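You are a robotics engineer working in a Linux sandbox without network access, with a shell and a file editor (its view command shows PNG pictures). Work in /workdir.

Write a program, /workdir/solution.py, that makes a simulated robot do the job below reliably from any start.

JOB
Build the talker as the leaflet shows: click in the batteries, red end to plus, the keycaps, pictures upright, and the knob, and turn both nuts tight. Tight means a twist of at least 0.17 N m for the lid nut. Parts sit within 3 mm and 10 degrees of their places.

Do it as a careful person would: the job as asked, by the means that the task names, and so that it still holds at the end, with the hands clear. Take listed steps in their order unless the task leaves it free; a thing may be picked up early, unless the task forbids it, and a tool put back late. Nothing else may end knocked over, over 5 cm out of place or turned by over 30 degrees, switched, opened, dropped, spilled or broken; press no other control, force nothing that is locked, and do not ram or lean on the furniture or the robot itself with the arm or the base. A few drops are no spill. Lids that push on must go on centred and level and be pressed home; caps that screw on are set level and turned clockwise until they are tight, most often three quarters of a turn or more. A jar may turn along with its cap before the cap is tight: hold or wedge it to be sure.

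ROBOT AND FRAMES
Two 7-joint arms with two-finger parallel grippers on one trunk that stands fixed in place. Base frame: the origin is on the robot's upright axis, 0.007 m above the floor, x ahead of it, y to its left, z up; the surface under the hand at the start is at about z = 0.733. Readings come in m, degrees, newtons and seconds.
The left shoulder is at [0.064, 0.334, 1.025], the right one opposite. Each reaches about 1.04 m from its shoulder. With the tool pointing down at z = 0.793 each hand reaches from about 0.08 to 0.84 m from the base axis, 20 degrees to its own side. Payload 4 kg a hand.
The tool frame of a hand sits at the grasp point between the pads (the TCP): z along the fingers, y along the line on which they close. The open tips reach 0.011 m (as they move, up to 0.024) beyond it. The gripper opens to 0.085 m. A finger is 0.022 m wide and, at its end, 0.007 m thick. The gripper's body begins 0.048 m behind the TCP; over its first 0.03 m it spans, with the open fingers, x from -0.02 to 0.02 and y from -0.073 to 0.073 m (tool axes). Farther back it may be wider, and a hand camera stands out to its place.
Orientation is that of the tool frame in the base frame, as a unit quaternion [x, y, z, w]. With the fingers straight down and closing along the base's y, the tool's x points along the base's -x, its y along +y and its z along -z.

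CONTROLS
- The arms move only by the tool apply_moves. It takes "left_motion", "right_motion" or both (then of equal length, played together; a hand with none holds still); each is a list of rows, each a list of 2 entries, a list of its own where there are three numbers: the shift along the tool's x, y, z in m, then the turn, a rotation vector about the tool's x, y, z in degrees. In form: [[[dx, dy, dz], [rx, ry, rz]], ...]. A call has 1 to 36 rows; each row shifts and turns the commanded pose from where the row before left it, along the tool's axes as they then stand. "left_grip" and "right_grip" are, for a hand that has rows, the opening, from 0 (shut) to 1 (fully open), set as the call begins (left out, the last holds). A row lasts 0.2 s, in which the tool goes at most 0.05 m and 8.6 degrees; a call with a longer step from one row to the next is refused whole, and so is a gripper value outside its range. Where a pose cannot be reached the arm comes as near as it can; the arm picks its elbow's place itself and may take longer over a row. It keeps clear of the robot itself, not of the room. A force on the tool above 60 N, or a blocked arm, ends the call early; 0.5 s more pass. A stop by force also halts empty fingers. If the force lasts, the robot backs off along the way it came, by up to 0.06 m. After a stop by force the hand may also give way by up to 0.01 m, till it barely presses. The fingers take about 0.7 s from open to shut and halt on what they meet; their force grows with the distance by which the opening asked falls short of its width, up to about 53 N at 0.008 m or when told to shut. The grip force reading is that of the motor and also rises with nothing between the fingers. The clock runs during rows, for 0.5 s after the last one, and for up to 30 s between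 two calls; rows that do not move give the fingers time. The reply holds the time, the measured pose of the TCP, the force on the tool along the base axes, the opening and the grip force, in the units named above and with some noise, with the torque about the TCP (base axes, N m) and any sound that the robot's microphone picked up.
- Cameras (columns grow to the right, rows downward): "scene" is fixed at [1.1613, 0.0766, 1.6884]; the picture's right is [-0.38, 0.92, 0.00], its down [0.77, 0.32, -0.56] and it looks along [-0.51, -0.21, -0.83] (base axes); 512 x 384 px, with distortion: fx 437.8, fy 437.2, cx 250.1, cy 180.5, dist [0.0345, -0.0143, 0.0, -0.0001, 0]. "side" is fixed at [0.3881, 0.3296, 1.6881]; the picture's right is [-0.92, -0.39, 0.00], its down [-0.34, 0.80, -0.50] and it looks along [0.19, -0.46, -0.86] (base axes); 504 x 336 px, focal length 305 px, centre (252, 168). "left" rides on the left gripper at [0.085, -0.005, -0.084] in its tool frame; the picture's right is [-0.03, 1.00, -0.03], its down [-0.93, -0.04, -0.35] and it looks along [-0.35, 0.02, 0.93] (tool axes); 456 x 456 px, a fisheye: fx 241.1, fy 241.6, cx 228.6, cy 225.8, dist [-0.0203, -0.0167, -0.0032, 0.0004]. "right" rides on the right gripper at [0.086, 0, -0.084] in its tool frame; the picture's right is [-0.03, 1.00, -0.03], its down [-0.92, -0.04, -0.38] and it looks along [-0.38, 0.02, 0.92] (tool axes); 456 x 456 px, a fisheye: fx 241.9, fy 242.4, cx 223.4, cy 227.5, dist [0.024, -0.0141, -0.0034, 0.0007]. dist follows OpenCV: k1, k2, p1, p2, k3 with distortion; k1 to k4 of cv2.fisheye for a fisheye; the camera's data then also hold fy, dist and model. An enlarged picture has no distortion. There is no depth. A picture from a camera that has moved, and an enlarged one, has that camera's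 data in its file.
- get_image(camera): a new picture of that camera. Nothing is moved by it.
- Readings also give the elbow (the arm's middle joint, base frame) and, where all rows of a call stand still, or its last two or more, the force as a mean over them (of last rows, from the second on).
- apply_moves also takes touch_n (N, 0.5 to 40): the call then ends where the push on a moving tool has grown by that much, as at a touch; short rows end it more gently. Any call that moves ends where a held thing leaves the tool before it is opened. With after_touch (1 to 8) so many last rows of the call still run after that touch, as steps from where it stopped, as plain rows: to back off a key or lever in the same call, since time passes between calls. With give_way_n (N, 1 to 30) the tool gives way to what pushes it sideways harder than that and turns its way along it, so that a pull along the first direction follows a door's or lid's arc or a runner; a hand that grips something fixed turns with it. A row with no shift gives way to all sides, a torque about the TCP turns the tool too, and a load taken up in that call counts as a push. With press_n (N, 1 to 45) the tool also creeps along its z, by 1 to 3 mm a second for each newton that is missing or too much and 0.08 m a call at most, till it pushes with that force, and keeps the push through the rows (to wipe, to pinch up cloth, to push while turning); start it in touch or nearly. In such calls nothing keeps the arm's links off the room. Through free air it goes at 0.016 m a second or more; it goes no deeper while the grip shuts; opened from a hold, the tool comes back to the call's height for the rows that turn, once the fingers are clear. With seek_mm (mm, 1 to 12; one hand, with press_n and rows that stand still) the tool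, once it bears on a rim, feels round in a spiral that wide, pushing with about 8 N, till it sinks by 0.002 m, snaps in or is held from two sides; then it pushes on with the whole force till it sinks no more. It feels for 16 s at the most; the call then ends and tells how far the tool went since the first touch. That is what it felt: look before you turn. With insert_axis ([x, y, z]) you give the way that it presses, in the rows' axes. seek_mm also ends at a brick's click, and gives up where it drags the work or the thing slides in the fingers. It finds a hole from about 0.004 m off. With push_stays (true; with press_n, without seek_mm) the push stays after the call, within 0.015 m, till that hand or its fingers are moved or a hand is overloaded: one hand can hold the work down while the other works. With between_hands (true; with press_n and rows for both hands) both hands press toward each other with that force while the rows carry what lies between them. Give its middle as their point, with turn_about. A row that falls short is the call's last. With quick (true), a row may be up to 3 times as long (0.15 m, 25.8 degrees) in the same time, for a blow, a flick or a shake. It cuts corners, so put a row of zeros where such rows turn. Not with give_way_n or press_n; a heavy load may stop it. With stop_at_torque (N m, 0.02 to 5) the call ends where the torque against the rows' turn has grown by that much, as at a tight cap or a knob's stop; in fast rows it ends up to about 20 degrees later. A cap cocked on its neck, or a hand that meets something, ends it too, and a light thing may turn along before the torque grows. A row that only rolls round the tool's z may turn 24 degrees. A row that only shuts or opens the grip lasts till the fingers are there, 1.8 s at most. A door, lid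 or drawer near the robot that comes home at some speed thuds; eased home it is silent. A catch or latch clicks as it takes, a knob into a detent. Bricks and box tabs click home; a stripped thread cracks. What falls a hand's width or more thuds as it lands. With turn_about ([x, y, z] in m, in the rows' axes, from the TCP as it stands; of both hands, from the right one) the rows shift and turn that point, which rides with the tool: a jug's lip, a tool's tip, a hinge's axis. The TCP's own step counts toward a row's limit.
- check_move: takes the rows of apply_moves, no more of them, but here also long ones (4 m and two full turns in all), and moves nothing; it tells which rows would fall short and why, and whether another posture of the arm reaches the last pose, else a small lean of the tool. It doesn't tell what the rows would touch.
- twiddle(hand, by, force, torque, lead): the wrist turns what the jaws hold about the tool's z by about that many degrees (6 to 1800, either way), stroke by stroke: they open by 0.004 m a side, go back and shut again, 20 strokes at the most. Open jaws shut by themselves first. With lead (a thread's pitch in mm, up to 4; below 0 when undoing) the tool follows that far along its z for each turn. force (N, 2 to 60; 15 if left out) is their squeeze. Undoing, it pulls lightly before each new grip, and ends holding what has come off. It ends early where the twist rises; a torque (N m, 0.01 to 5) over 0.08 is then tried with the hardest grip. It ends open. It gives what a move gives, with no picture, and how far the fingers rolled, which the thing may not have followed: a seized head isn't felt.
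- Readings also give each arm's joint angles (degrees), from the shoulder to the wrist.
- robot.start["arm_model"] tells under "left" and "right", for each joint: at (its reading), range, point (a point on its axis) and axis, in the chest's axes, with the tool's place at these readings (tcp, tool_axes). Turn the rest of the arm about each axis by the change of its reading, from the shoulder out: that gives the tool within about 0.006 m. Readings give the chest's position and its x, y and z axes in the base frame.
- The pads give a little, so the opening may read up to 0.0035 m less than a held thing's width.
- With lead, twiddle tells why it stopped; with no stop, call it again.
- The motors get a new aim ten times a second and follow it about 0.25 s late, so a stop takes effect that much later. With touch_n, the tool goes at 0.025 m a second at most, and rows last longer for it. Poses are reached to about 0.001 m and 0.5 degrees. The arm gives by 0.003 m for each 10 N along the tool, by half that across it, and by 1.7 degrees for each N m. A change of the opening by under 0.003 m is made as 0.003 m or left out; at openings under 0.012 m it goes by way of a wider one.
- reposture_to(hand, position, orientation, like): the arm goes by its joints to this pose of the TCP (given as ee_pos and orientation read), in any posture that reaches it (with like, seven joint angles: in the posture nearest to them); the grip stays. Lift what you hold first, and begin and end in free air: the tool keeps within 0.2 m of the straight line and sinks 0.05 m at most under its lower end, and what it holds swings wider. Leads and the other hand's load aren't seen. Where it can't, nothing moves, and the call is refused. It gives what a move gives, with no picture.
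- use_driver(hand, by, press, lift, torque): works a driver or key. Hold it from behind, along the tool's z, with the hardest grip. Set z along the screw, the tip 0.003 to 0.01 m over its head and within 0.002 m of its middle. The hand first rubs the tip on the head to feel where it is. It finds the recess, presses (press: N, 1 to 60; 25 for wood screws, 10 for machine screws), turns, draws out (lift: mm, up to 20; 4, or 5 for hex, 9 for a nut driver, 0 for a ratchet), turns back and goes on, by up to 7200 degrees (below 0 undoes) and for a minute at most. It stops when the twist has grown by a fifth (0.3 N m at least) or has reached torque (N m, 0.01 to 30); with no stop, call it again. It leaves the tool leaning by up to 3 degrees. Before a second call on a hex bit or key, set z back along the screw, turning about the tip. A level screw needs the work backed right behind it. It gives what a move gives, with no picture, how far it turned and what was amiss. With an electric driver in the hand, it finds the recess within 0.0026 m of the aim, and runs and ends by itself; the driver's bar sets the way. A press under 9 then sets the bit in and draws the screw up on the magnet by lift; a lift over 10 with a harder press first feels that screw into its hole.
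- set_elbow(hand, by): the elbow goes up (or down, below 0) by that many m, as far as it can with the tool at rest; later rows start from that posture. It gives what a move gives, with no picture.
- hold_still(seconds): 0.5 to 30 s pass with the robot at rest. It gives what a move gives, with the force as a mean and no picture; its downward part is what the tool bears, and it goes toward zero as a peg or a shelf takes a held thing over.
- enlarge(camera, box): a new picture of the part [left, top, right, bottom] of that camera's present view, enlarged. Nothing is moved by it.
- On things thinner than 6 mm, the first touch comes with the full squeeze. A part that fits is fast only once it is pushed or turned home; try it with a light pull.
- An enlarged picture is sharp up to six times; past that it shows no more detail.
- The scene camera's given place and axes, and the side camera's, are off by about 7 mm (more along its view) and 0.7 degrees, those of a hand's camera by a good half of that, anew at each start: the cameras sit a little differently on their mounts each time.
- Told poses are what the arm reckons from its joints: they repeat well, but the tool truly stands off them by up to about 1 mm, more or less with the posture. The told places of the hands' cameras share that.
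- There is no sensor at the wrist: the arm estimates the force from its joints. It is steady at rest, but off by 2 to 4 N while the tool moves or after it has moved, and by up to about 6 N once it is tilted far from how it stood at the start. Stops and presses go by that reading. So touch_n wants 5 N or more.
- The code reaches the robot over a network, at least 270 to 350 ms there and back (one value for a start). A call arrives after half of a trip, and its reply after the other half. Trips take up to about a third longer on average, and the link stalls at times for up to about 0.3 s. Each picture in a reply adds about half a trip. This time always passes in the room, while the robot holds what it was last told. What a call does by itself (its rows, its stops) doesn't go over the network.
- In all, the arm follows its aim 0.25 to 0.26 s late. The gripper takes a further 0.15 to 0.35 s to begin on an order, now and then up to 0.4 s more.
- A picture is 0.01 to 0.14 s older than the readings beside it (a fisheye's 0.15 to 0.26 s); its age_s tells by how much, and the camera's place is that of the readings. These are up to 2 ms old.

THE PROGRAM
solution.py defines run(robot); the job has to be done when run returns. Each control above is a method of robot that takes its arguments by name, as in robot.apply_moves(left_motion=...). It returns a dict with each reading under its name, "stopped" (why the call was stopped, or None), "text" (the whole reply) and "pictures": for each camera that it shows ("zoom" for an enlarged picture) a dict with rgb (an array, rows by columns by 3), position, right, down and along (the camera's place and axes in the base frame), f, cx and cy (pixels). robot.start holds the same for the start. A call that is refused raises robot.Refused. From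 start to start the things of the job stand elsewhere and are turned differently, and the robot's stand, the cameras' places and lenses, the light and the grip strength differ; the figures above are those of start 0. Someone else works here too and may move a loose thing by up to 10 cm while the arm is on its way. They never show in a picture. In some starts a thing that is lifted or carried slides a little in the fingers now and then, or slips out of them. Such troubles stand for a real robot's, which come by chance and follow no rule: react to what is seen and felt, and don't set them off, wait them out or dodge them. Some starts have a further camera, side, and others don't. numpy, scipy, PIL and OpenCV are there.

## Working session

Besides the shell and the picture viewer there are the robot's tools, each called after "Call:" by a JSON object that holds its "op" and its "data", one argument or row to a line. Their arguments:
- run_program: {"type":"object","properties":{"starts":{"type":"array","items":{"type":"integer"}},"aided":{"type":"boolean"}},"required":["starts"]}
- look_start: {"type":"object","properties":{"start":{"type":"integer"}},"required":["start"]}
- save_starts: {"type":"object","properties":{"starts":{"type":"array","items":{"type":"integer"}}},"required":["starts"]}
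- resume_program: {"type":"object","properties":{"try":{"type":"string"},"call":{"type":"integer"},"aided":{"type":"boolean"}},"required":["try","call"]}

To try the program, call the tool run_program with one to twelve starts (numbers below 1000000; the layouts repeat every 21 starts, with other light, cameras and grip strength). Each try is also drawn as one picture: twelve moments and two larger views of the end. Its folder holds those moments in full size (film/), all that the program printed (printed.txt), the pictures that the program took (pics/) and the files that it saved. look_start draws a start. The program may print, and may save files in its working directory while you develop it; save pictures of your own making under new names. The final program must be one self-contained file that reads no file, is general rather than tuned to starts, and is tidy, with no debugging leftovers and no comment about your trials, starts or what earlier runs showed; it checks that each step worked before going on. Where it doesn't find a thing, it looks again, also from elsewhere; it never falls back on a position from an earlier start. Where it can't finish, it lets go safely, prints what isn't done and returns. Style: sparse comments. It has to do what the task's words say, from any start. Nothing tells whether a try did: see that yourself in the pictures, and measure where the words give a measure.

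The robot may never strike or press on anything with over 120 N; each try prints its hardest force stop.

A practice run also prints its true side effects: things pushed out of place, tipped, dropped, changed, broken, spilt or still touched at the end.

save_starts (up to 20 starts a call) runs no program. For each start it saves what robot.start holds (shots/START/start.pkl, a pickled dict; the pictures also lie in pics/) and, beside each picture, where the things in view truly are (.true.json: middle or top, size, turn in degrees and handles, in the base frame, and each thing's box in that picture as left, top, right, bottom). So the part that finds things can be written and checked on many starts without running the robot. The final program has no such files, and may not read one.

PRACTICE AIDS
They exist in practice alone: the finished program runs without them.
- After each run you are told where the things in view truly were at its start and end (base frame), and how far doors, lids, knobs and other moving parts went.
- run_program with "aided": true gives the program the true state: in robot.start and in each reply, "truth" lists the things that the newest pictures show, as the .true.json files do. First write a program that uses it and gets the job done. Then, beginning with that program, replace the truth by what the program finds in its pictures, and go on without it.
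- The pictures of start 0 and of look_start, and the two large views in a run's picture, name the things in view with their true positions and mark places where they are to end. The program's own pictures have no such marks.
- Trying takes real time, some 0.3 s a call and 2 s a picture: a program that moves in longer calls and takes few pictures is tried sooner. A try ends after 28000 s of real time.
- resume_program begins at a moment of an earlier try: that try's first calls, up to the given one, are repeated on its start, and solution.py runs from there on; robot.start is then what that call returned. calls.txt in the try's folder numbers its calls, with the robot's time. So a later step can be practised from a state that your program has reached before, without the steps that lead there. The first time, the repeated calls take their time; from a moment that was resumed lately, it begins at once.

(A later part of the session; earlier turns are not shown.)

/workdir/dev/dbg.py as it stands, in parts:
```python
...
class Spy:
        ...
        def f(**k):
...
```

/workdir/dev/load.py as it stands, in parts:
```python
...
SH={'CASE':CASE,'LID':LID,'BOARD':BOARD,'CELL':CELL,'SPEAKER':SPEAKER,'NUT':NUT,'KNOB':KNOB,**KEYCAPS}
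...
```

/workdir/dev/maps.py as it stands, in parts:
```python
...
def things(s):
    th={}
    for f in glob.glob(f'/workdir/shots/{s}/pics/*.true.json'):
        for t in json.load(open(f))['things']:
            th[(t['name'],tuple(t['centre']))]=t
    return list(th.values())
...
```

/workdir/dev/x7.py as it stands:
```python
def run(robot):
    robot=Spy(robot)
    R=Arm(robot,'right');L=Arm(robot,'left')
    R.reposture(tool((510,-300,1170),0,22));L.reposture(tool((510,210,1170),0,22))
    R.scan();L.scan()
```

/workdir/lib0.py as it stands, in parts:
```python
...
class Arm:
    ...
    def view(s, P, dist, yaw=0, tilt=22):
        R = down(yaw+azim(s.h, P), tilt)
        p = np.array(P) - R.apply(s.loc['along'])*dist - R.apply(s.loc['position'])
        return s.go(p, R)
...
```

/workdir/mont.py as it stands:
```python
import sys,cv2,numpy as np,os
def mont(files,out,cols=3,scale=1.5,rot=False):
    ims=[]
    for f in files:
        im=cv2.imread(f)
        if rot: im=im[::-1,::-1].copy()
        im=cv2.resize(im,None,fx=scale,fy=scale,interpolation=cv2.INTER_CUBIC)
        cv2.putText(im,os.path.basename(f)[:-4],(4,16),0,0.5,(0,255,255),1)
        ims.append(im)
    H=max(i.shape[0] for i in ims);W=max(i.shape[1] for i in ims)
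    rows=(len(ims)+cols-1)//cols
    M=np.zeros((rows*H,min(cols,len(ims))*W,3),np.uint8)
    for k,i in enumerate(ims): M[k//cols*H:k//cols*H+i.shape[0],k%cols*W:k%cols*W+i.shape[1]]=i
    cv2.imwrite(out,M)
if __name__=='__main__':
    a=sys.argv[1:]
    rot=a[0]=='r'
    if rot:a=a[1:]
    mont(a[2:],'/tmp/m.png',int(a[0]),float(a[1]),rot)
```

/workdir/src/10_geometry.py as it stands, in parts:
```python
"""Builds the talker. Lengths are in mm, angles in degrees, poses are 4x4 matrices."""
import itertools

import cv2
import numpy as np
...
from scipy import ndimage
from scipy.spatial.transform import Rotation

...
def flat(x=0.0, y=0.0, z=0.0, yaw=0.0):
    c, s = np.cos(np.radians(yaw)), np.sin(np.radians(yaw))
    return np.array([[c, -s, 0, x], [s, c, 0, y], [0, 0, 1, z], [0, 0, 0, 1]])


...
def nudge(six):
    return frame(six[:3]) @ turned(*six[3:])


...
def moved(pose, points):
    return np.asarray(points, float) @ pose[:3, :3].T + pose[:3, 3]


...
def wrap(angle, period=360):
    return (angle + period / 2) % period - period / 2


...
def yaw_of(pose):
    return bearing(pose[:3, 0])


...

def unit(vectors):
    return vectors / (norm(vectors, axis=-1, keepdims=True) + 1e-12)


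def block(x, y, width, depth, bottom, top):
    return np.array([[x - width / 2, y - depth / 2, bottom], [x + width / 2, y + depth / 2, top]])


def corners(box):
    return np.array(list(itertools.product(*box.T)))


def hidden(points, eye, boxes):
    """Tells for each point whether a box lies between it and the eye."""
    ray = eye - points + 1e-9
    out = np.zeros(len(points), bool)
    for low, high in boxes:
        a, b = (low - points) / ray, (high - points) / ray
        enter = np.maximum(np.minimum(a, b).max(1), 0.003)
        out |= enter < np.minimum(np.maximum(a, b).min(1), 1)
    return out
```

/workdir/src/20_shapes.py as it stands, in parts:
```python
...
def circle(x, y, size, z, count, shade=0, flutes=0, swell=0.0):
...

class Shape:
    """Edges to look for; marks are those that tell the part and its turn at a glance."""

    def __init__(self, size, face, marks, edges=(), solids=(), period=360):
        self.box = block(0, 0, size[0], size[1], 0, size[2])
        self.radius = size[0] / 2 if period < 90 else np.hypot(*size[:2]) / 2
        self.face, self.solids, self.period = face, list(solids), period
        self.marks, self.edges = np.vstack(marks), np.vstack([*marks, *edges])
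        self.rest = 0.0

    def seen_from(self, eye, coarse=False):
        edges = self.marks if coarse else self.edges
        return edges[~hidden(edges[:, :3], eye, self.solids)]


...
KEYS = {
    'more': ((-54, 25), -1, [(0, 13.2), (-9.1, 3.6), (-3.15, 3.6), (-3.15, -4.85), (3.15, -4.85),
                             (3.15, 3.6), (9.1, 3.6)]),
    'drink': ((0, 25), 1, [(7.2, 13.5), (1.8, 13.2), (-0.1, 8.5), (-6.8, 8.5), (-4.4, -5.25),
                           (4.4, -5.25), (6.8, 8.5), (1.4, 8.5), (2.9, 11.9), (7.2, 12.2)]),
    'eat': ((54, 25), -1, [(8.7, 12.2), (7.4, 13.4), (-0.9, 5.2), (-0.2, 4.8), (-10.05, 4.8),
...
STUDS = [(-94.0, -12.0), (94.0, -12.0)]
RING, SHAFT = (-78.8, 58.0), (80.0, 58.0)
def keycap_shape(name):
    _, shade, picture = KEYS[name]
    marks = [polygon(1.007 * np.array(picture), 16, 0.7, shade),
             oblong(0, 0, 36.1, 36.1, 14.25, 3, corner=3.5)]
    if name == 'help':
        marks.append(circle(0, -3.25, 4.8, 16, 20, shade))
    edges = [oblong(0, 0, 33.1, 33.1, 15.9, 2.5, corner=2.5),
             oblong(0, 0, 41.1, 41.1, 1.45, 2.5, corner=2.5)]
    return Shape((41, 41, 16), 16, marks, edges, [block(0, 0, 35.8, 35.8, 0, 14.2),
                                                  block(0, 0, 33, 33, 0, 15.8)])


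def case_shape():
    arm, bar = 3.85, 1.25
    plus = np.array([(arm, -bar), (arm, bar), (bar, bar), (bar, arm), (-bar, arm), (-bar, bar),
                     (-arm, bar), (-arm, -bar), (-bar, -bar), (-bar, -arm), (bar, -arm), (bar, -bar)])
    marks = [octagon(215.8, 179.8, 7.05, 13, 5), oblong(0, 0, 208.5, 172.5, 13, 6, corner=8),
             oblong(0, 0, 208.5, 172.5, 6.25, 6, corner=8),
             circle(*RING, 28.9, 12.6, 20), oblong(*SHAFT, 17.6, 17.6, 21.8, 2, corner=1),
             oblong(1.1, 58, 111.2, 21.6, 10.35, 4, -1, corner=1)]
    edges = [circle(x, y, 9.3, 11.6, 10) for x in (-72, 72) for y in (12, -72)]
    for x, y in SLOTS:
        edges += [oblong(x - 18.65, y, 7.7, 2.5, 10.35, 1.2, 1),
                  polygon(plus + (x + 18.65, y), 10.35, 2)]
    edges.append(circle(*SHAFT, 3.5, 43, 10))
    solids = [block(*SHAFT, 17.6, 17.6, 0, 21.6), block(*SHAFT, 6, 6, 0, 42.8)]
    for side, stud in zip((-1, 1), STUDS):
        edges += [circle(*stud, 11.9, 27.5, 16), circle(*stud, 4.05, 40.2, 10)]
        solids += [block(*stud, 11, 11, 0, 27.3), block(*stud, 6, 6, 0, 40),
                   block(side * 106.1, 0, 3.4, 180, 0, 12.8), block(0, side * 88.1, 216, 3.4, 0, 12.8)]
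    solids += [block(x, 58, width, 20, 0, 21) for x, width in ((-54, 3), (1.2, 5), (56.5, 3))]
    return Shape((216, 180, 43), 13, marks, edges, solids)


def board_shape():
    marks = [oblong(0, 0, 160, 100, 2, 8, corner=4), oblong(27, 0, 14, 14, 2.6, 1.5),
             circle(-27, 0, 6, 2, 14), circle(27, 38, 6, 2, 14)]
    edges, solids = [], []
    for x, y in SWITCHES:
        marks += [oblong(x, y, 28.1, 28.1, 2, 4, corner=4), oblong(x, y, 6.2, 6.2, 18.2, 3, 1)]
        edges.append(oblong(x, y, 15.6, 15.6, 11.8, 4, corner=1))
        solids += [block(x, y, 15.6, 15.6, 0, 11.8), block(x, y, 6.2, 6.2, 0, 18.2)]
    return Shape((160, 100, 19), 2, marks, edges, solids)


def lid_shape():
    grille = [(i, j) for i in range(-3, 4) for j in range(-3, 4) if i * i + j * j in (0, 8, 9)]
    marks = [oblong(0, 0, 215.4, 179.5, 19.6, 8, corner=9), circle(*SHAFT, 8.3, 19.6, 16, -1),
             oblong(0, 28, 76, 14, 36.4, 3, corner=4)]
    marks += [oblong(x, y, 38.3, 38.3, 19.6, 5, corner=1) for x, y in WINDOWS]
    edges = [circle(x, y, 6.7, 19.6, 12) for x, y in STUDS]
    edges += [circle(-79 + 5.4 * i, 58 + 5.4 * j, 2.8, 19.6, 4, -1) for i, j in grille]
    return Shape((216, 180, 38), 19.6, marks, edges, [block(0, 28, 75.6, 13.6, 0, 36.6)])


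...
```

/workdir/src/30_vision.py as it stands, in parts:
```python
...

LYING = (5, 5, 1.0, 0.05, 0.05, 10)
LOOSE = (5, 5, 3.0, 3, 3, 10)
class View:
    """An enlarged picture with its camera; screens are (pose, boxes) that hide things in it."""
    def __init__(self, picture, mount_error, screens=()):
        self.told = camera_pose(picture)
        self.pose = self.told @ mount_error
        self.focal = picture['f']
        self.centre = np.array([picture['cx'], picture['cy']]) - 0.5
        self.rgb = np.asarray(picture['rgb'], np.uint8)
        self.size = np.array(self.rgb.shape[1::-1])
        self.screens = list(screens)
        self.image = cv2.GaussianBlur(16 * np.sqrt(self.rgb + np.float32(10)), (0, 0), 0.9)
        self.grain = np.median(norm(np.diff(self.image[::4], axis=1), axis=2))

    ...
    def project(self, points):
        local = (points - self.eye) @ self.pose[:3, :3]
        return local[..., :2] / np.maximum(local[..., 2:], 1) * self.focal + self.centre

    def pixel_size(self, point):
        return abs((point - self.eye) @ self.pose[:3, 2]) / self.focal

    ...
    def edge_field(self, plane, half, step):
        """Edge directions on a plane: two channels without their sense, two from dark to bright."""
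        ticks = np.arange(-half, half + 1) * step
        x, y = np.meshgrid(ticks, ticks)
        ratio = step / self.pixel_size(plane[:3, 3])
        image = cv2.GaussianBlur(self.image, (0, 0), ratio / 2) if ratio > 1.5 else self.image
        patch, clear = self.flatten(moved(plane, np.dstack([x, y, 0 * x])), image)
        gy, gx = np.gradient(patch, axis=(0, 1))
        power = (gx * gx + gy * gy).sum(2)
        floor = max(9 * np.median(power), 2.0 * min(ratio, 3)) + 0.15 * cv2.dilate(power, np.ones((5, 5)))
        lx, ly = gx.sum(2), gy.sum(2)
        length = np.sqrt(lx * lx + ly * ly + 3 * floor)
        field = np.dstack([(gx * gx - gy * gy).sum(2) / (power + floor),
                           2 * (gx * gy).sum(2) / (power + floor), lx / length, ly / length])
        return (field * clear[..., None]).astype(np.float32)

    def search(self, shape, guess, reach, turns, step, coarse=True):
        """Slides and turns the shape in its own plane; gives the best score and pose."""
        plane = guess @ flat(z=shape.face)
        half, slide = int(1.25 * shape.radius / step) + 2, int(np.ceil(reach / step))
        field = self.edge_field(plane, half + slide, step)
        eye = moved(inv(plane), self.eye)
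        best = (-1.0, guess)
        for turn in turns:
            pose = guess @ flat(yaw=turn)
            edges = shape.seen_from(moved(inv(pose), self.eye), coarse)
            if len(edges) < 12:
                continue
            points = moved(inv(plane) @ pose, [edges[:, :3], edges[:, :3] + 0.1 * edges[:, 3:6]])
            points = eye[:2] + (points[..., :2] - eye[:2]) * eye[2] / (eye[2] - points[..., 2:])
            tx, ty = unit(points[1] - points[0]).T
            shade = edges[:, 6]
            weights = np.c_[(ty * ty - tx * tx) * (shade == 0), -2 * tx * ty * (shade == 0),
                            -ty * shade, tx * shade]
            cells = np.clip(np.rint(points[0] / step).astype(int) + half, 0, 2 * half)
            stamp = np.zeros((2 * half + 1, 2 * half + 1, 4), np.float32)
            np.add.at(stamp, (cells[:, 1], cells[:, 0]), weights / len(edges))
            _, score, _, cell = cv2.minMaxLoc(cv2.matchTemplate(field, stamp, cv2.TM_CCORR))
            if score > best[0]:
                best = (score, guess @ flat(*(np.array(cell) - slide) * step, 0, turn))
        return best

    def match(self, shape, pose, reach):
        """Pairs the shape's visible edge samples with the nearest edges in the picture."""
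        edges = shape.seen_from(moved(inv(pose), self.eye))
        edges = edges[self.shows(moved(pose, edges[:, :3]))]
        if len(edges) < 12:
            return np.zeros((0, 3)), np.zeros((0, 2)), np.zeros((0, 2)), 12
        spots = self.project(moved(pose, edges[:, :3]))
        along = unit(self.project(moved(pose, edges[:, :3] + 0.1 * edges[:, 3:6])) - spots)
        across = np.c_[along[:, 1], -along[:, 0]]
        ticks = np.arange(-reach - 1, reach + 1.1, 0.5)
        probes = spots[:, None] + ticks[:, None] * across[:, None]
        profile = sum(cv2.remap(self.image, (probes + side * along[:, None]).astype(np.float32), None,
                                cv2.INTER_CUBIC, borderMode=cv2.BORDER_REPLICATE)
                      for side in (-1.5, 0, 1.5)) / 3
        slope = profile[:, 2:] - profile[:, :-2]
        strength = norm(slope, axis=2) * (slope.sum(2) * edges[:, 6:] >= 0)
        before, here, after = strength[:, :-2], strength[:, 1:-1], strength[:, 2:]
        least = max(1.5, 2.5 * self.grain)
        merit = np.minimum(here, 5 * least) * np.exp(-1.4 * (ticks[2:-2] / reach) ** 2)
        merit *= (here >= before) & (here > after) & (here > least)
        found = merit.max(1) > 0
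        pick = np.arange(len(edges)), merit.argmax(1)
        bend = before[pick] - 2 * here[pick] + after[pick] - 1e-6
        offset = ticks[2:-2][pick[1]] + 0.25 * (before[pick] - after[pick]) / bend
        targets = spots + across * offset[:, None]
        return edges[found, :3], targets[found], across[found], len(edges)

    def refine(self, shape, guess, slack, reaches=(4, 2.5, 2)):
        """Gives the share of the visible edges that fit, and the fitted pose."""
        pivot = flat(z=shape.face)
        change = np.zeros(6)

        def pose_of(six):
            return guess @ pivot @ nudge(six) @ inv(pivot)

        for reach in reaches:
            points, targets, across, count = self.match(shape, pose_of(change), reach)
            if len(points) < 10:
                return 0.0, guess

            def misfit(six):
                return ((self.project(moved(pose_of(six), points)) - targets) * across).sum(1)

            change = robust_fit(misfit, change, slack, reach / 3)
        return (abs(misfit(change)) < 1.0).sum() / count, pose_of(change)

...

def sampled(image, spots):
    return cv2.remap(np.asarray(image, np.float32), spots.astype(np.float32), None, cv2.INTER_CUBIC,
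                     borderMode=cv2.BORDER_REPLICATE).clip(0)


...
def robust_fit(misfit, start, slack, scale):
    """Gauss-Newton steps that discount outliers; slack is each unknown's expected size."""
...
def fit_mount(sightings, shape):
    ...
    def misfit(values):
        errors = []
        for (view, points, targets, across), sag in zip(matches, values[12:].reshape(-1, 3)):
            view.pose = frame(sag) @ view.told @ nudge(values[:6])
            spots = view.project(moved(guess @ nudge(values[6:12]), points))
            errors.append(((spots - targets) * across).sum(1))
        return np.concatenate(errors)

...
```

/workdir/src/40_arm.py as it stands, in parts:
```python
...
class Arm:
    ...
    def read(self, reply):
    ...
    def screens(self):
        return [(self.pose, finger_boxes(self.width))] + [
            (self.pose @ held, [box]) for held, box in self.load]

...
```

Call:
{"op": "run_program", "data": {
  "starts": [2,3,7,8,15,17,23],
  "aided": true
}}

```text
start 2: the program ran to its end; ended at 32 s after 30 calls; force stops 0; side effects: none; picture: runs/020_start2/film.png
truly, at the start (base frame, m): 
truly, at the end (base frame, m):

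start 3: the program ran to its end; ended at 33 s after 30 calls; force stops 0; side effects: none; picture: runs/020_start3/film.png
truly, at the start (base frame, m): 
truly, at the end (base frame, m): talker case middle [0.672, 0.002, 0.753], turned -92.0 degrees; speaker middle [0.929, -0.204, 0.742], turned -141.0 degrees; switch board middle [0.816, -0.446, 0.741], turned -136.0 degrees; talker lid middle [0.735, 0.251, 0.751], turned -98.0 degrees; battery middle [0.718, -0.23, 0.739], turned -6.0 degrees; battery middle [0.83, 0.023, 0.739], turned 70.0 degrees; more keycap middle [0.77, 0.422, 0.74], turned 68.0 degrees; drink keycap middle [0.627, -0.343, 0.74], turned 42.0 degrees; eat keycap middle [0.624, 0.458, 0.74], turned -106.0 degrees; yes keycap middle [0.658, -0.489, 0.74], turned 157.0 degrees; no keycap middle [0.605, 0.391, 0.74], turned 165.0 degrees; help keycap middle [0.55, -0.221, 0.74], turned 81.0 degrees; lid nut middle [0.577, 0.281, 0.738], turned 113.0 degrees; lid nut middle [0.623, -0.412, 0.738], turned 73.0 degrees; volume knob middle [0.852, -0.153, 0.74], turned 43.0 degrees

start 7: the program ran to its end; ended at 32 s after 30 calls; force stops 0; side effects: none; picture: runs/020_start7/film.png
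truly, at the start (base frame, m): 
truly, at the end (base frame, m): talker case middle [0.718, 0.147, 0.761], turned -109.0 degrees; speaker middle [0.605, 0.399, 0.75], turned -16.0 degrees; switch board middle [0.759, -0.214, 0.75], turned 67.0 degrees; talker lid middle [0.846, 0.484, 0.759], turned 62.0 degrees; battery middle [0.627, -0.194, 0.747], turned -53.0 degrees; battery middle [0.559, -0.053, 0.747], turned 91.0 degrees; more keycap middle [0.602, 0.28, 0.748], turned -99.0 degrees; drink keycap middle [0.575, 0.035, 0.748], turned -48.0 degrees; eat keycap middle [0.655, 0.526, 0.748], turned 121.0 degrees; yes keycap middle [0.58, -0.125, 0.748], turned -115.0 degrees; no keycap middle [0.705, -0.051, 0.748], turned 109.0 degrees; help keycap middle [0.802, -0.039, 0.748], turned -175.0 degrees; lid nut middle [0.672, -0.359, 0.746], turned -67.0 degrees; lid nut middle [0.551, -0.29, 0.746], turned -80.0 degrees; volume knob middle [0.577, 0.109, 0.749], turned 109.0 degrees

start 8: the program ran to its end; ended at 32 s after 30 calls; force stops 0; side effects: none; picture: runs/020_start8/film.png
truly, at the start (base frame, m): talker case middle [0.731, -0.014, 0.754], turned -101.0 degrees; speaker middle [0.53, 0.362, 0.743], turned -46.0 degrees; switch board middle [0.928, -0.314, 0.742], turned 20.0 degrees; talker lid middle [0.741, 0.238, 0.752], turned -21.0 degrees; battery middle [0.666, -0.299, 0.74], turned -96.0 degrees; battery middle [0.537, -0.004, 0.74], turned -63.0 degrees; more keycap middle [0.593, 0.11, 0.741], turned 85.0 degrees; drink keycap middle [0.585, 0.433, 0.741], turned -168.0 degrees; eat keycap middle [0.735, -0.349, 0.741], turned -33.0 degrees; yes keycap middle [0.592, -0.473, 0.741], turned 3.0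 degrees; no keycap middle [0.683, -0.172, 0.741], turned 98.0 degrees; help keycap middle [0.725, -0.257, 0.741], turned 133.0 degrees; lid nut middle [0.531, 0.204, 0.739], turned -23.0 degrees; lid nut middle [0.6, -0.34, 0.739], turned -9.0 degrees; volume knob middle [0.582, -0.409, 0.741], turned -69.0 degrees; battery rest middle [0.577, -0.239, 0.736], turned -40.0 degrees
truly, at the end (base frame, m): talker case middle [0.731, -0.014, 0.754], turned -101.0 degrees; speaker middle [0.53, 0.362, 0.743], turned -46.0 degrees; switch board middle [0.928, -0.314, 0.742], turned 20.0 degrees; talker lid middle [0.741, 0.238, 0.752], turned -21.0 degrees; battery middle [0.666, -0.299, 0.74], turned -96.0 degrees; battery middle [0.537, -0.004, 0.74], turned -63.0 degrees; more keycap middle [0.593, 0.11, 0.741], turned 85.0 degrees; drink keycap middle [0.585, 0.433, 0.741], turned -168.0 degrees; eat keycap middle [0.735, -0.349, 0.741], turned -33.0 degrees; yes keycap middle [0.592, -0.473, 0.741], turned 3.0 degrees; no keycap middle [0.683, -0.172, 0.741], turned 98.0 degrees; help keycap middle [0.725, -0.257, 0.741], turned 133.0 degrees; lid nut middle [0.531, 0.204, 0.739], turned -23.0 degrees; lid nut middle [0.6, -0.34, 0.739], turned -9.0 degrees; volume knob middle [0.582, -0.409, 0.741], turned -69.0 degrees; battery rest middle [0.577, -0.239, 0.736], turned -40.0 degrees

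start 15: the program ran to its end; ended at 30 s after 30 calls; force stops 0; side effects: none; picture: runs/020_start15/film.png
truly, at the start (base frame, m): talker case middle [0.626, 0.175, 0.761], turned 171.0 degrees; speaker middle [0.529, 0.349, 0.75], turned 91.0 degrees; switch board middle [0.772, -0.06, 0.749], turned -58.0 degrees; talker lid middle [0.684, 0.446, 0.759], turned -81.0 degrees; battery middle [0.667, -0.319, 0.747], turned -32.0 degrees; battery middle [0.808, 0.134, 0.747], turned -36.0 degrees; more keycap middle [0.446, 0.472, 0.748], turned 168.0 degrees; drink keycap middle [0.752, -0.23, 0.748], turned 12.0 degrees; eat keycap middle [0.823, -0.345, 0.748], turned -154.0 degrees; yes keycap middle [0.58, -0.214, 0.748], turned 116.0 degrees; no keycap middle [0.513, 0.672, 0.748], turned 121.0 degrees; help keycap middle [0.644, -0.139, 0.748], turned 4.0 degrees; lid nut middle [0.573, -0.153, 0.746], turned 133.0 degrees; lid nut middle [0.828, -0.183, 0.746], turned -101.0 degrees; volume knob middle [0.552, 0.423, 0.748], turned -90.0 degrees; battery rest middle [0.577, 0.01, 0.744], turned -60.0 degrees
truly, at the end (base frame, m): talker case middle [0.626, 0.175, 0.761], turned 171.0 degrees; speaker middle [0.529, 0.349, 0.75], turned 91.0 degrees; switch board middle [0.772, -0.06, 0.749], turned -58.0 degrees; talker lid middle [0.684, 0.446, 0.759], turned -81.0 degrees; battery middle [0.667, -0.319, 0.747], turned -32.0 degrees; battery middle [0.808, 0.134, 0.747], turned -36.0 degrees; more keycap middle [0.446, 0.472, 0.748], turned 168.0 degrees; drink keycap middle [0.752, -0.23, 0.748], turned 12.0 degrees; eat keycap middle [0.823, -0.345, 0.748], turned -154.0 degrees; yes keycap middle [0.58,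 -0.214, 0.748], turned 116.0 degrees; no keycap middle [0.513, 0.672, 0.748], turned 121.0 degrees; help keycap middle [0.644, -0.139, 0.748], turned 4.0 degrees; lid nut middle [0.573, -0.153, 0.746], turned 133.0 degrees; lid nut middle [0.828, -0.183, 0.746], turned -101.0 degrees; volume knob middle [0.552, 0.423, 0.748], turned -90.0 degrees

start 17: the program ran to its end; ended at 30 s after 30 calls; force stops 0; side effects: none; picture: runs/020_start17/film.png
truly, at the start (base frame, m): talker case middle [0.722, 0.18, 0.754], turned -69.0 degrees; speaker middle [0.849, -0.026, 0.743], turned -17.0 degrees; switch board middle [0.884, -0.196, 0.742], turned -72.0 degrees; talker lid middle [0.631, 0.437, 0.752], turned 4.0 degrees; battery middle [0.58, 0.053, 0.74], turned -70.0 degrees; battery middle [0.658, -0.141, 0.74], turned 74.0 degrees; more keycap middle [0.631, 0.627, 0.741], turned -123.0 degrees; drink keycap middle [0.642, -0.248, 0.741], turned 1.0 degrees; eat keycap middle [0.541, 0.125, 0.741], turned -58.0 degrees; yes keycap middle [0.716, -0.068, 0.741], turned -145.0 degrees; no keycap middle [0.482, 0.546, 0.741], turned -174.0 degrees; help keycap middle [0.666, -0.362, 0.741], turned 20.0 degrees; lid nut middle [0.737, -0.24, 0.739], turned 103.0 degrees; lid nut middle [0.797, -0.03, 0.739], turned 170.0 degrees; volume knob middle [0.581, 0.213, 0.741], turned -178.0 degrees
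truly, at the end (base frame, m): talker case middle [0.722, 0.18, 0.754], turned -69.0 degrees; speaker middle [0.849, -0.026, 0.743], turned -17.0 degrees; switch board middle [0.884, -0.196, 0.742], turned -72.0 degrees; talker lid middle [0.631, 0.437, 0.752], turned 4.0 degrees; battery middle [0.58, 0.053, 0.74], turned -70.0 degrees; battery middle [0.658, -0.141, 0.74], turned 74.0 degrees; more keycap middle [0.631, 0.627, 0.741], turned -123.0 degrees; drink keycap middle [0.642, -0.248, 0.741], turned 1.0 degrees; eat keycap middle [0.541, 0.125, 0.741], turned -58.0 degrees; yes keycap middle [0.716, -0.068, 0.741], turned -145.0 degrees; no keycap middle [0.482, 0.546, 0.741], turned -174.0 degrees; help keycap middle [0.666, -0.362, 0.741], turned 20.0 degrees; lid nut middle [0.737, -0.24, 0.739], turned 103.0 degrees; lid nut middle [0.797, -0.03, 0.739], turned 170.0 degrees; volume knob middle [0.581, 0.213, 0.741], turned -178.0 degrees

start 23: the program ran to its end; ended at 31 s after 30 calls; force stops 0; side effects: none; picture: runs/020_start23/film.png
truly, at the start (base frame, m): 
truly, at the end (base frame, m):
```

```bash
cd /workdir && python3 mont.py 4 0.26 $(for s in 2 3 7 8 15 17; do echo runs/020_start$s/scan2.png runs/020_start$s/scan1.png; done) && echo ok
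```

```text
ok
```

View /tmp/m.png

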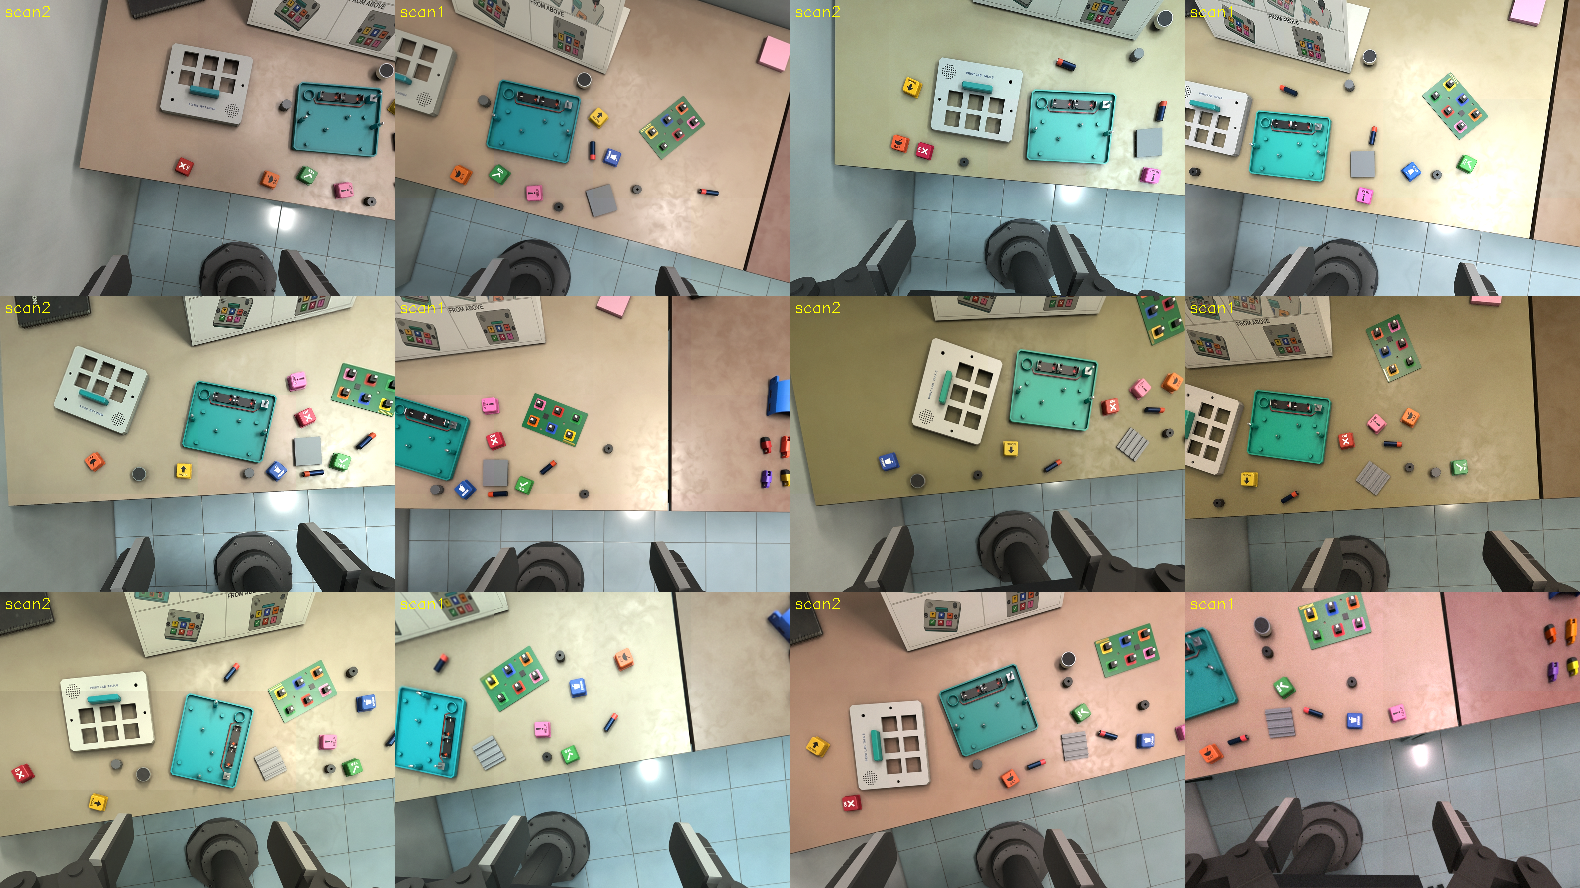

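```bash
cd /workdir && cp -r src dev/src_v0 && python3 - <<'E'
s=open('src/10_geometry.py').read()
a=s.index("def hidden(")
s=s[:a]+'''def grown(boxes, margin):
    return [box + np.outer((-1, 1), np.broadcast_to(margin, 3)) for box in boxes]


def lattice(low, high, gap):
    ticks = [np.linspace(a, b, int(np.ceil((b - a) / gap)) + 1) for a, b in zip(low, high)]
    return np.stack(np.meshgrid(*ticks), -1).reshape(-1, len(ticks))


def crossing(points, ray, box):
    """Where rays from the points enter and leave a box, in lengths of the ray."""
    a, b = (box[:, None] - points) / (ray + 1e-9)
    return np.minimum(a, b).max(1), np.maximum(a, b).min(1)


def hidden(points, eye, boxes):
    """Tells for each point whether a box lies between it and the eye."""
    out = np.zeros(len(points), bool)
    for box in boxes:
        enter, leave = crossing(points, eye - points, box)
        out |= np.maximum(enter, 0.003) < np.minimum(leave, 1)
    return out


def overlap(pose, boxes, tops):
    """By how much boxes at that pose would have to rise to clear the tops of things."""
    local, depth = moved(inv(pose), tops), -np.inf
    enter, leave = crossing(local, -pose[2, :3], np.array([np.min(boxes, (0, 1)), np.max(boxes, (0, 1))]))
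    local = local[enter < leave]
    for box in boxes:
        enter, leave = crossing(local, -pose[2, :3], box)
        depth = leave[enter < leave].max(initial=depth)
    return depth


class Area:
    """The convex outline of points as seen from above, with a margin round it."""

    def __init__(self, points, margin=0.0):
        ring = [margin * flat(yaw=angle)[:2, 0] for angle in range(0, 360, 20)]
        self.sides = ConvexHull((points[:, None, :2] + ring).reshape(-1, 2)).equations

    def depth(self, points):
        return -(points[..., :2] @ self.sides[:, :2].T + self.sides[:, 2]).max(-1)
'''
s=s.replace("from scipy.spatial.transform","from scipy.spatial import ConvexHull, KDTree\nfrom scipy.spatial.transform").replace("import itertools\n","import itertools\nfrom collections import namedtuple\n")
s=s.replace('''def unit(''','''def levelled(pose, height):
    return flat(*pose[:2, 3], height, yaw_of(pose))


def apart(a, b):
    return norm(a[:2, 3] - b[:2, 3])


def unit(''')
open('src/10_geometry.py','w').write(s)

s=open('src/20_shapes.py').read()
a=s.index("class Shape:");b=s.index("    def seen_from(self, eye, coarse=False):\n        middle")
s=s[:a]+'''def drum(x, y, size, bottom, top):
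    return [block(x, y, size * a, size * b, bottom, top)
            for a, b in ((0.92, 0.38), (0.71, 0.71), (0.38, 0.92))]


def walls(width, depth, thickness, top):
    return [wall for side in (-1, 1) for wall in (
        block(side * (width - thickness) / 2, 0, thickness, depth, 0, top),
        block(0, side * (depth - thickness) / 2, width, thickness, 0, top))]


class Shape:
    """Edges to look for; marks are those that tell the part and its turn at a glance."""

    def __init__(self, size, face, marks, edges, solids, period=360):
        self.size, self.face, self.solids, self.period = size, face, solids, period
        self.round, self.big = period < 90, size[0] > 100
        self.radius = size[0] / 2 if self.round else np.hypot(*size) / 2
        self.footprint = corners(block(0, 0, *size, 0, 0))[::2]
        self.marks, self.edges = np.vstack(marks), np.vstack([*marks, *edges])
        self.tops = np.vstack([lattice((*low[:2], high[2]), high, 6) for low, high in solids])
        self.rest = -min(low[2] for low, _ in solids)

    def seen_from(self, eye, coarse=False):
        edges = self.marks if coarse else self.edges
        return edges[~hidden(edges[:, :3], eye, self.solids)]

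    def joined(self, other, pose):
        """This shape with another one built into it."""
        def placed(edges):
            edges = edges[:0] if other.round else edges
            return np.c_[moved(pose, edges[:, :3]), edges[:, 3:6] @ pose[:3, :3].T, edges[:, 6]]

        thin = slice(None, None, 1 if other.big else 5)
        return Shape(self.size, pose[2, 3] + other.face if other.big else self.face,
                     [self.marks, placed(other.marks[thin])],
                     [self.edges[len(self.marks):], placed(other.edges[len(other.marks):][thin])],
                     self.solids + [box + pose[:3, 3] for box in other.solids])


class Cell(Shape):
    """A battery along x, red end ahead; its outline depends on the point of view."""

    def __init__(self):
        super().__init__((50.5, 14.2), 0.0, [np.zeros((0, 7))], [],
                         [block(0, 0, 49.7, 14.2, -3, 3), block(0, 0, 49.7, 7, -7.1, 7.1)])

'''+s[b:]
s=s.replace('''    return Shape((41, 41, 16), 16, marks, edges, [block(0, 0, 35.8, 35.8, 0, 14.2),
                                                  block(0, 0, 33, 33, 0, 15.8)])''','''    solids = [block(0, 0, size, size, 0, top) for size, top in ((40.8, 1.3), (35.8, 14.2), (33, 15.8))]
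    return Shape((41, 41), 16, marks, edges, solids)''')
a=s.index("    solids = [block(*SHAFT, 17.6");b=s.index("def board_shape")
s=s[:a]+'''    solids = [block(0, 0, 208, 172, 0, 6.1), *walls(215.6, 179.6, 3.4, 12.8), *drum(*RING, 28.6, 0, 12.4),
              block(*SHAFT, 17.6, 17.6, 0, 21.6), block(*SHAFT, 6, 6, 0, 42.8),
              block(1.1, 58, 111, 21.4, 0, 10.2), block(-27, -30, 5, 5, 0, 19), block(27, 8, 5, 5, 0, 19)]
    for stud in STUDS:
        edges += [circle(*stud, 11.9, 27.5, 16), circle(*stud, 4.05, 40.2, 10)]
        solids += [block(*stud, 11, 11, 0, 27.3), block(*stud, 6, 6, 0, 40)]
    solids += [block(x, 58, width, 20, 0, 21) for x, width in ((-54, 3), (1.2, 5), (56.5, 3))]
    return Shape((216, 180), 13, marks, edges, solids)


'''+s[b:]
s=s.replace("    edges, solids = [], []\n","    edges, solids = [], [block(0, 0, 160, 100, 0, 1.8)]\n").replace("Shape((160, 100, 19), 2,","Shape((160, 100), 2,")
a=s.index("    return Shape((216, 180, 38)")
s=s[:a]+'''    bars = [(0, 52, 215, 75.4), (0, -82, 215, 15.4), (0, -30, 147, 11.5), (-27, -30, 15.5, 89),
            (27, -30, 15.5, 89), (-90.4, -30, 34.3, 89), (90.4, -30, 34.3, 89)]
    solids = [block(*bar, 15, 19.4) for bar in bars]
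    solids += [*walls(215.2, 179.3, 3, 19.4), block(0, 28, 75.6, 13.6, 19, 36.6)]
    return Shape((216, 180), 19.6, marks, edges, solids)


CASE, BOARD, LID, CELL = case_shape(), board_shape(), lid_shape(), Cell()
KEYCAPS = {name: keycap_shape(name) for name in KEYS}
SPEAKER = Shape((38, 38), 21, [circle(0, 0, 33.85, 21, 60, -1), circle(0, 0, 38, 20.3, 30)], [],
                drum(0, 0, 38, 0, 20.2), period=0)
NUT = Shape((24, 24), 12, [circle(0, 0, 22.85, 11.9, 72, 0, 18, 0.35), circle(0, 0, 6.6, 12, 28, -1)], [],
            drum(0, 0, 24, 0, 11.7), period=20)
KNOB = Shape((26, 26), 17, [circle(0, 0, 23.7, 17, 72, 0, 12, 0.45),
                            circle(0, 0, 25.0, 16.3, 72, 0, 12, 0.45)], [],
             drum(0, 0, 26, 0, 16.2), period=30)
'''
open('src/20_shapes.py','w').write(s)

s=open('src/30_vision.py').read()
s=s.replace("LYING = (5, 5, 1.0, 0.05, 0.05, 10)","LYING = (5, 5, 1.0, 0.02, 0.02, 10)")
a=s.index("    def search(");b=s.index("    def match(")
s=s[:a]+'''    def search(self, shape, guess, reach, turns, step, coarse=True, count=1):
        """Slides and turns the shape in its own plane; gives the best scores with their poses."""
        plane = guess @ flat(z=shape.face)
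        half, slide = int(1.25 * shape.radius / step) + 2, int(np.ceil(reach / step))
        field = self.edge_field(plane, half + slide, step)
        eye = moved(inv(plane), self.eye)
        best, best_turn = np.zeros((2, 2 * slide + 1, 2 * slide + 1), np.float32)
        for turn in turns:
            pose = guess @ flat(yaw=turn)
            edges = shape.seen_from(moved(inv(pose), self.eye), coarse)
            if len(edges) < 12:
                continue
            points = moved(inv(plane) @ pose, [edges[:, :3], edges[:, :3] + 0.1 * edges[:, 3:6]])
            points = eye[:2] + (points[..., :2] - eye[:2]) * eye[2] / (eye[2] - points[..., 2:])
            tx, ty = unit(points[1] - points[0]).T
            shade = edges[:, 6]
            weights = np.c_[(ty * ty - tx * tx) * (shade == 0), -2 * tx * ty * (shade == 0),
                            -ty * shade, tx * shade]
            cells = np.clip(np.rint(points[0] / step).astype(int) + half, 0, 2 * half)
            stamp = np.zeros((2 * half + 1, 2 * half + 1, 4), np.float32)
            np.add.at(stamp, (cells[:, 1], cells[:, 0]), weights / len(edges))
            scores = cv2.matchTemplate(field, stamp, cv2.TM_CCORR)
            best_turn[scores > best] = turn
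            best = np.maximum(best, scores)
        found = []
        for _ in range(count):
            _, score, _, cell = cv2.minMaxLoc(best)
            turn = float(best_turn[cell[::-1]])
            found.append((score, guess @ flat(*(np.array(cell) - slide) * step, 0, turn)))
            cv2.circle(best, cell, half // 2, 0, -1)
        return found

'''+s[b:]
s=s.replace("return np.zeros((0, 3)), np.zeros((0, 2)), np.zeros((0, 2)), 12","return np.zeros((0, 7)), np.zeros((0, 2)), np.zeros((0, 2)), edges")
s=s.replace('''        profile = sum(cv2.remap(self.image, (probes + side * along[:, None]).astype(np.float32), None,
                                cv2.INTER_CUBIC, borderMode=cv2.BORDER_REPLICATE)
                      for side in (-1.5, 0, 1.5)) / 3''','''        profile = sum(sampled(self.image, probes + side * along[:, None]) for side in (-1.5, 0, 1.5)) / 3''')
s=s.replace("return edges[found, :3], targets[found], across[found], len(edges)","return edges[found], targets[found], across[found], edges")
a=s.index("        for reach in reaches:");b=s.index("def sampled(")
s=s[:a]+'''        for reach in (4, 2.5, 2):
            edges, targets, across, visible = self.match(shape, pose_of(change), reach)
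            if len(edges) < 30:
                return 0.0, guess

            def misfit(six):
                return ((self.project(moved(pose_of(six), edges[:, :3])) - targets) * across).sum(1)

            change = robust_fit(misfit, change, slack, reach / 3)
        fitting = edges[abs(misfit(change)) < 1.0]
        share, telling = len(fitting) / len(visible), np.count_nonzero(visible[:, 6])
        if telling and not shape.big:
            share = min(share, np.count_nonzero(fitting[:, 6]) / telling + 0.15)
        return share, pose_of(change)

    def locate(self, shape, guess, reach, swing, slack=LYING):
        """Finds the shape within reach and swing of a guess; gives the fit's share and the pose."""
        pixel = self.pixel_size(guess[:3, 3])
        step = max(shape.radius / (80 if shape.big else 32), pixel)
        swing = min(swing, shape.period / 2)
        pose = guess
        for coarse in (True, False):
            angle = np.degrees(1.8 * step / shape.radius)
            turns = np.linspace(-swing, swing, 2 * int(np.ceil(swing / angle)) + 1)
            pose = self.search(shape, pose, reach, turns, step, coarse)[0][1]
            reach, step = 3 * step, max(step / 3, pixel)
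            swing = swing if shape.round else min(swing, angle)
        return best_of(self.refine(shape, start, slack) for start in (pose, guess))

    def hunt(self, shape, height):
        """Looks all over the picture for a shape that lies at that height."""
        step = 4.0 if shape.big else shape.radius / 16 + 0.1
        turns = [0] if shape.round else np.arange(0, shape.period, 3 if shape.big else 7.5)
        leads = []
        for x, y in itertools.product((-80, 110, 300, 490), (-480, -290, -95, 95, 290, 480)):
            middle = flat(self.eye[0] + x, self.eye[1] + y, height)
            leads += self.search(shape, middle, 98, turns, step, count=1 if shape.big else 2)
        leads.sort(key=lambda lead: -lead[0])
        fits = [self.locate(shape, pose, 3 * step, 10) for _, pose in leads[:3 if shape.big else 6]]
        return best_of(fits)


def best_of(fits):
    return max(fits, key=lambda fit: fit[0])


'''+s[b:]
s=s.replace("def refine(self, shape, guess, slack, reaches=(4, 2.5, 2)):","def refine(self, shape, guess, slack):")
s=s.replace("for (view, points, targets, across), sag in","for (view, edges, targets, across), sag in").replace("nudge(values[6:12]), points))","nudge(values[6:12]), edges[:, :3]))")
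open('src/30_vision.py','w').write(s)
E
cat >> dev/load.py <<'E'
def scan_of(d,k):
    p=pickle.load(open(f'{d}/scan{k}.pkl','rb'));T=p['told']
    return View(dict(rgb=cv2.imread(f'{d}/scan{k}.png')[...,::-1].copy(),right=T[:3,0],down=T[:3,1],along=T[:3,2],position=T[:3,3]/1e3,f=p['f'],cx=p['c'][0],cy=p['c'][1]),p['fix'],p['screens'])
E
cat > dev/t3.py <<'E'
from load import *
from maps import things
import sys
NM={'CASE':'talker case','LID':'talker lid','BOARD':'switch board','CELL':'battery','SPEAKER':'speaker','NUT':'lid nut','KNOB':'volume knob'}
for d in sys.argv[1:]:
    s=int(d.split('start')[1]);th=things(s%21);vs=[scan_of(d,k) for k in(1,2)];t0=time.time();o=''
    for n in ['CASE','LID','BOARD','SPEAKER',*KEYS,'CELL','CELL','NUT','NUT','KNOB']+['-CELL','-NUT','-KNOB','-SPEAKER','-help','-BOARD']:
        sh=SH[n.strip('-')];f=[v.hunt(sh,740+sh.rest) for v in vs];q,T=best_of(f)
        e=min([(norm(T[:2,3]-np.array(t['centre'][:2])*1e3),0 if sh.round else wrap(yaw_of(T)-t['yaw'])) for t in th if t['name']==NM.get(n,n+' keycap')],default=(0,0))
        o+=f"{n[:5]} {f[0][0]*100:.0f}/{f[1][0]*100:.0f}"+(f" ERR{e[0]:.0f},{e[1]:.0f}" if e[0]>20 or abs(e[1])>5 else '')+(f' z{T[2,3]:.0f}' if n in('CASE','LID') else '')+', '
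        if n[0]!='-':
            for v in vs: v.screens.append((T,grown(sh.solids,2)))
    print(s,f'{time.time()-t0:.0f}s',th[0]['foot_top_z'][0] if th else '',o,flush=True)
E
cd dev; (OMP_NUM_THREADS=1 python3 t3.py ../runs/020_start{2,3,7,8} > /tmp/a.txt &  OMP_NUM_THREADS=1 python3 t3.py ../runs/020_start{15,17} ../runs/019_start{0,9} > /tmp/b.txt; wait); cat /tmp/a.txt /tmp/b.txt
```

```text
Still running in the background as job /tmp/bash_jobs.1000/82380b8aa225 (pid 3709).
```

```bash
cat /tmp/a.txt /tmp/b.txt; top -bn1 | head -12
```

```text
2 187s  CASE 91/93 z739, LID 77/99 z739, BOARD 98/36, SPEAK 100/100, more 89/48, drink 86/55, eat 89/90, yes 85/93, no 44/90, help 83/87, CELL 93/68, CELL 93/68, NUT 84/93, NUT 84/58, KNOB 68/85, -CELL 68/68, -NUT 56/57, -KNOB 56/58, -SPEA 39/47, -help 41/56, -BOAR 27/36, 
3 191s  CASE 76/58 z739, LID 63/46 z739, BOARD 67/39, SPEAK 92/49, more 50/81, drink 92/47, eat 51/66, yes 94/59, no 57/74, help 76/68, CELL 91/92, CELL 91/75, NUT 95/61, NUT 93/61, KNOB 85/71, -CELL 73/75, -NUT 64/79, -KNOB 53/60, -SPEA 48/48, -help 36/39, -BOAR 28/39, 
7 201s  CASE 62/95 z740, LID 17/95 z739, BOARD 77/84, SPEAK 43/100, more 44/84, drink 95/100, eat 44/93, yes 85/91, no 95/93, help 81/66, CELL 92/96, CELL 87/63, NUT 85/55, NUT 81/55, KNOB 77/88, -CELL 65/63, -NUT 56/50, -KNOB 62/62, -SPEA 42/43, -help 42/50, -BOAR 28/34, 
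15 189s 0.74 CASE 79/69 z737, LID 16/44 z738, BOARD 83/57, SPEAK 40/96, more 39/85, drink 74/82, eat 84/38, yes 86/96, no 43/95, help 74/86, CELL 90/79, CELL 60/79, NUT 81/89, NUT 50/62 ERR444,0, KNOB 56/88, -CELL 60/65, -NUT 50/47, -KNOB 56/60, -SPEA 39/46, -help 51/47, -BOAR 22/27, 
17 192s 0.733 CASE 55/72 z742, LID 20/47 z738, BOARD 48/86, SPEAK 49/99, more 43/82, drink 72/85, eat 70/89, yes 65/94, no 39/65 ERR16,179, help 66/50, CELL 66/90, CELL 66/59, NUT 47/61, NUT 51/58, KNOB 58/82, -CELL 57/59, -NUT 81/51, -KNOB 58/63, -SPEA 49/48, -help 42/50, -BOAR 12/29, 
0 200s 0.733 CASE 67/71 z741, LID 91/93 z733, BOARD 88/36, SPEAK 100/87, more 93/54, drink 94/60, eat 96/92, yes 93/58, no 92/99, help 58/81, CELL 89/59, CELL 79/59, NUT 94/95, NUT 94/62, KNOB 76/62, -CELL 79/59, -NUT 53/66, -KNOB 56/62, -SPEA 43/54, -help 58/66, -BOAR 29/36, 
top - 04:16:40 up  1:50,  0 users,  load average: 2.20, 1.85, 1.01
Tasks: 84 total, 3 running, 81 sleep, 0 d-sleep, 0 stopped, 0 zombie
%Cpu(s): 97.6 us,  2.4 sy,  0.0 ni,  0.0 id,  0.0 wa,  0.0 hi,  0.0 si,  0.0 st 
MiB Mem :   3984.7 total,   3357.2 free,    673.0 used,    157.3 buff/cache     
MiB Swap:      0.0 total,      0.0 free,      0.0 used.   3311.8 avail Mem 

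  PID USER      PR  NI    VIRT    RES    SHR S  %CPU  %MEM     TIME+ COMMAND
 3716 agent     20   0  611200 236612  49824 R  97.8   5.8   9:40.16 python3.13
 3717 agent     20   0  611204 236840  50036 R  97.8   5.8   9:41.26 python3.13
  445 root      20   0   25984  20376   5656 S   4.9   0.5   0:23.96 python3.13
 3070 root      20   0       0      0      0 I   4.9   0.0   0:02.91 kdamond.0
    1 root      10 -10   65600  13436  10052 S   0.0   0.3   0:15.62 process_a+
```

```bash
pkill -f t3.py; cd /workdir && python3 - <<'E'
s=open('src/30_vision.py').read()
s=s.replace('''        profile = sum(sampled(self.image, probes + side * along[:, None]) for side in (-1.5, 0, 1.5)) / 3
''','''        lanes = [sampled(self.image, probes + side * along[:, None]) for side in (-1.5, 0, 1.5)]
        profile, askew = sum(lanes) / 3, norm(lanes[2] - lanes[0], axis=2)[:, 2:-2]
''')
s=s.replace("(here > after) & (here > least)","(here > after) & (here > least) & (askew < 1.2 * here)")
s=s.replace('''        self.grain =''','''        self.blurred = functools.cache(lambda ratio: cv2.GaussianBlur(self.image, (0, 0), ratio / 2))
        self.grain =''')
s=s.replace("image = cv2.GaussianBlur(self.image, (0, 0), ratio / 2) if ratio > 1.5","image = self.blurred(round(ratio)) if ratio > 1.5")
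open('src/30_vision.py','w').write(s)
s=open('src/10_geometry.py').read()
s=s.replace("import itertools","import functools\nimport itertools")
open('src/10_geometry.py','w').write(s)
E
cd dev; cat > t4.py <<'E'
from load import *
import cProfile,pstats
v=scan_of('../runs/020_start3',1)
v.screens+= [(flat(672,2,732,-92),grown(CASE.solids,2))]
cProfile.run("print([v.hunt(s,732+s.rest)[0] for s in (CELL,KEYCAPS['yes'],NUT,BOARD)])",'/tmp/p')
pstats.Stats('/tmp/p').sort_stats('tottime').print_stats(9)
E
python3 t4.py | cut -c1-150 | grep -v '^$'
```

```text
[0.86, 0.9739583333333334, 0.89, 0.9423076923076923]
Mon Jan  4 04:17:10 2027    /tmp/p
         1410684 function calls (1410522 primitive calls) in 18.785 seconds
   Ordered by: internal time
   List reduced from 168 to 9 due to restriction <9>
   ncalls  tottime  percall  cumtime  percall filename:lineno(function)
     5502   14.631    0.003   14.631    0.003 {matchTemplate}
   103014    1.218    0.000    1.218    0.000 {method 'reduce' of 'numpy.ufunc' objects}
    46110    0.488    0.000    1.455    0.000 /workdir/dev/../src/10_geometry.py:102(crossing)
      138    0.361    0.003   18.400    0.133 /workdir/dev/../src/30_vision.py:68(search)
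     4608    0.300    0.000    1.758    0.000 /workdir/dev/../src/10_geometry.py:108(hidden)
     5502    0.240    0.000    0.240    0.000 {method 'at' of 'numpy.ufunc' objects}
     1272    0.161    0.000    0.250    0.000 /workdir/dev/../src/20_shapes.py:85(seen_from)
     7812    0.130    0.000    0.132    0.000 /workdir/dev/../src/30_vision.py:26(project)
    19584    0.115    0.000    0.130    0.000 /workdir/dev/../src/10_geometry.py:49(moved)
```

```bash
cd /workdir && python3 - <<'E'
s=open('src/30_vision.py').read()
s=s.replace('''        field = np.dstack([(gx * gx - gy * gy).sum(2) / (power + floor),
                           2 * (gx * gy).sum(2) / (power + floor), lx / length, ly / length])
        return (field * clear[..., None]).astype(np.float32)''','''        field = np.array([(gx * gx - gy * gy).sum(2) / (power + floor),
                          2 * (gx * gy).sum(2) / (power + floor), lx / length, ly / length])
        return (field * clear).astype(np.float32)''')
s=s.replace('''            stamp = np.zeros((2 * half + 1, 2 * half + 1, 4), np.float32)
            np.add.at(stamp, (cells[:, 1], cells[:, 0]), weights / len(edges))
            scores = cv2.matchTemplate(field, stamp, cv2.TM_CCORR)
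''','''            stamp = np.zeros((4, 2 * half + 1, 2 * half + 1), np.float32)
            np.add.at(stamp, (slice(None), cells[:, 1], cells[:, 0]), weights.T / len(edges))
            scores = sum(cv2.matchTemplate(*pair, cv2.TM_CCORR) for pair in zip(field, stamp))
''')
open('src/30_vision.py','w').write(s)
E
cd dev; python3 t4.py | cut -c1-150 | grep -v '^$' | head -9
```

```text
[0.86, 0.9739583333333334, 0.89, 0.9423076923076923]
Mon Jan  4 04:17:30 2027    /tmp/p
         1457994 function calls (1457832 primitive calls) in 13.263 seconds
   Ordered by: internal time
   List reduced from 169 to 9 due to restriction <9>
   ncalls  tottime  percall  cumtime  percall filename:lineno(function)
    22008    9.039    0.000    9.039    0.000 {matchTemplate}
   103014    1.224    0.000    1.224    0.000 {method 'reduce' of 'numpy.ufunc' objects}
    46110    0.490    0.000    1.459    0.000 /workdir/dev/../src/10_geometry.py:102(crossing)
```

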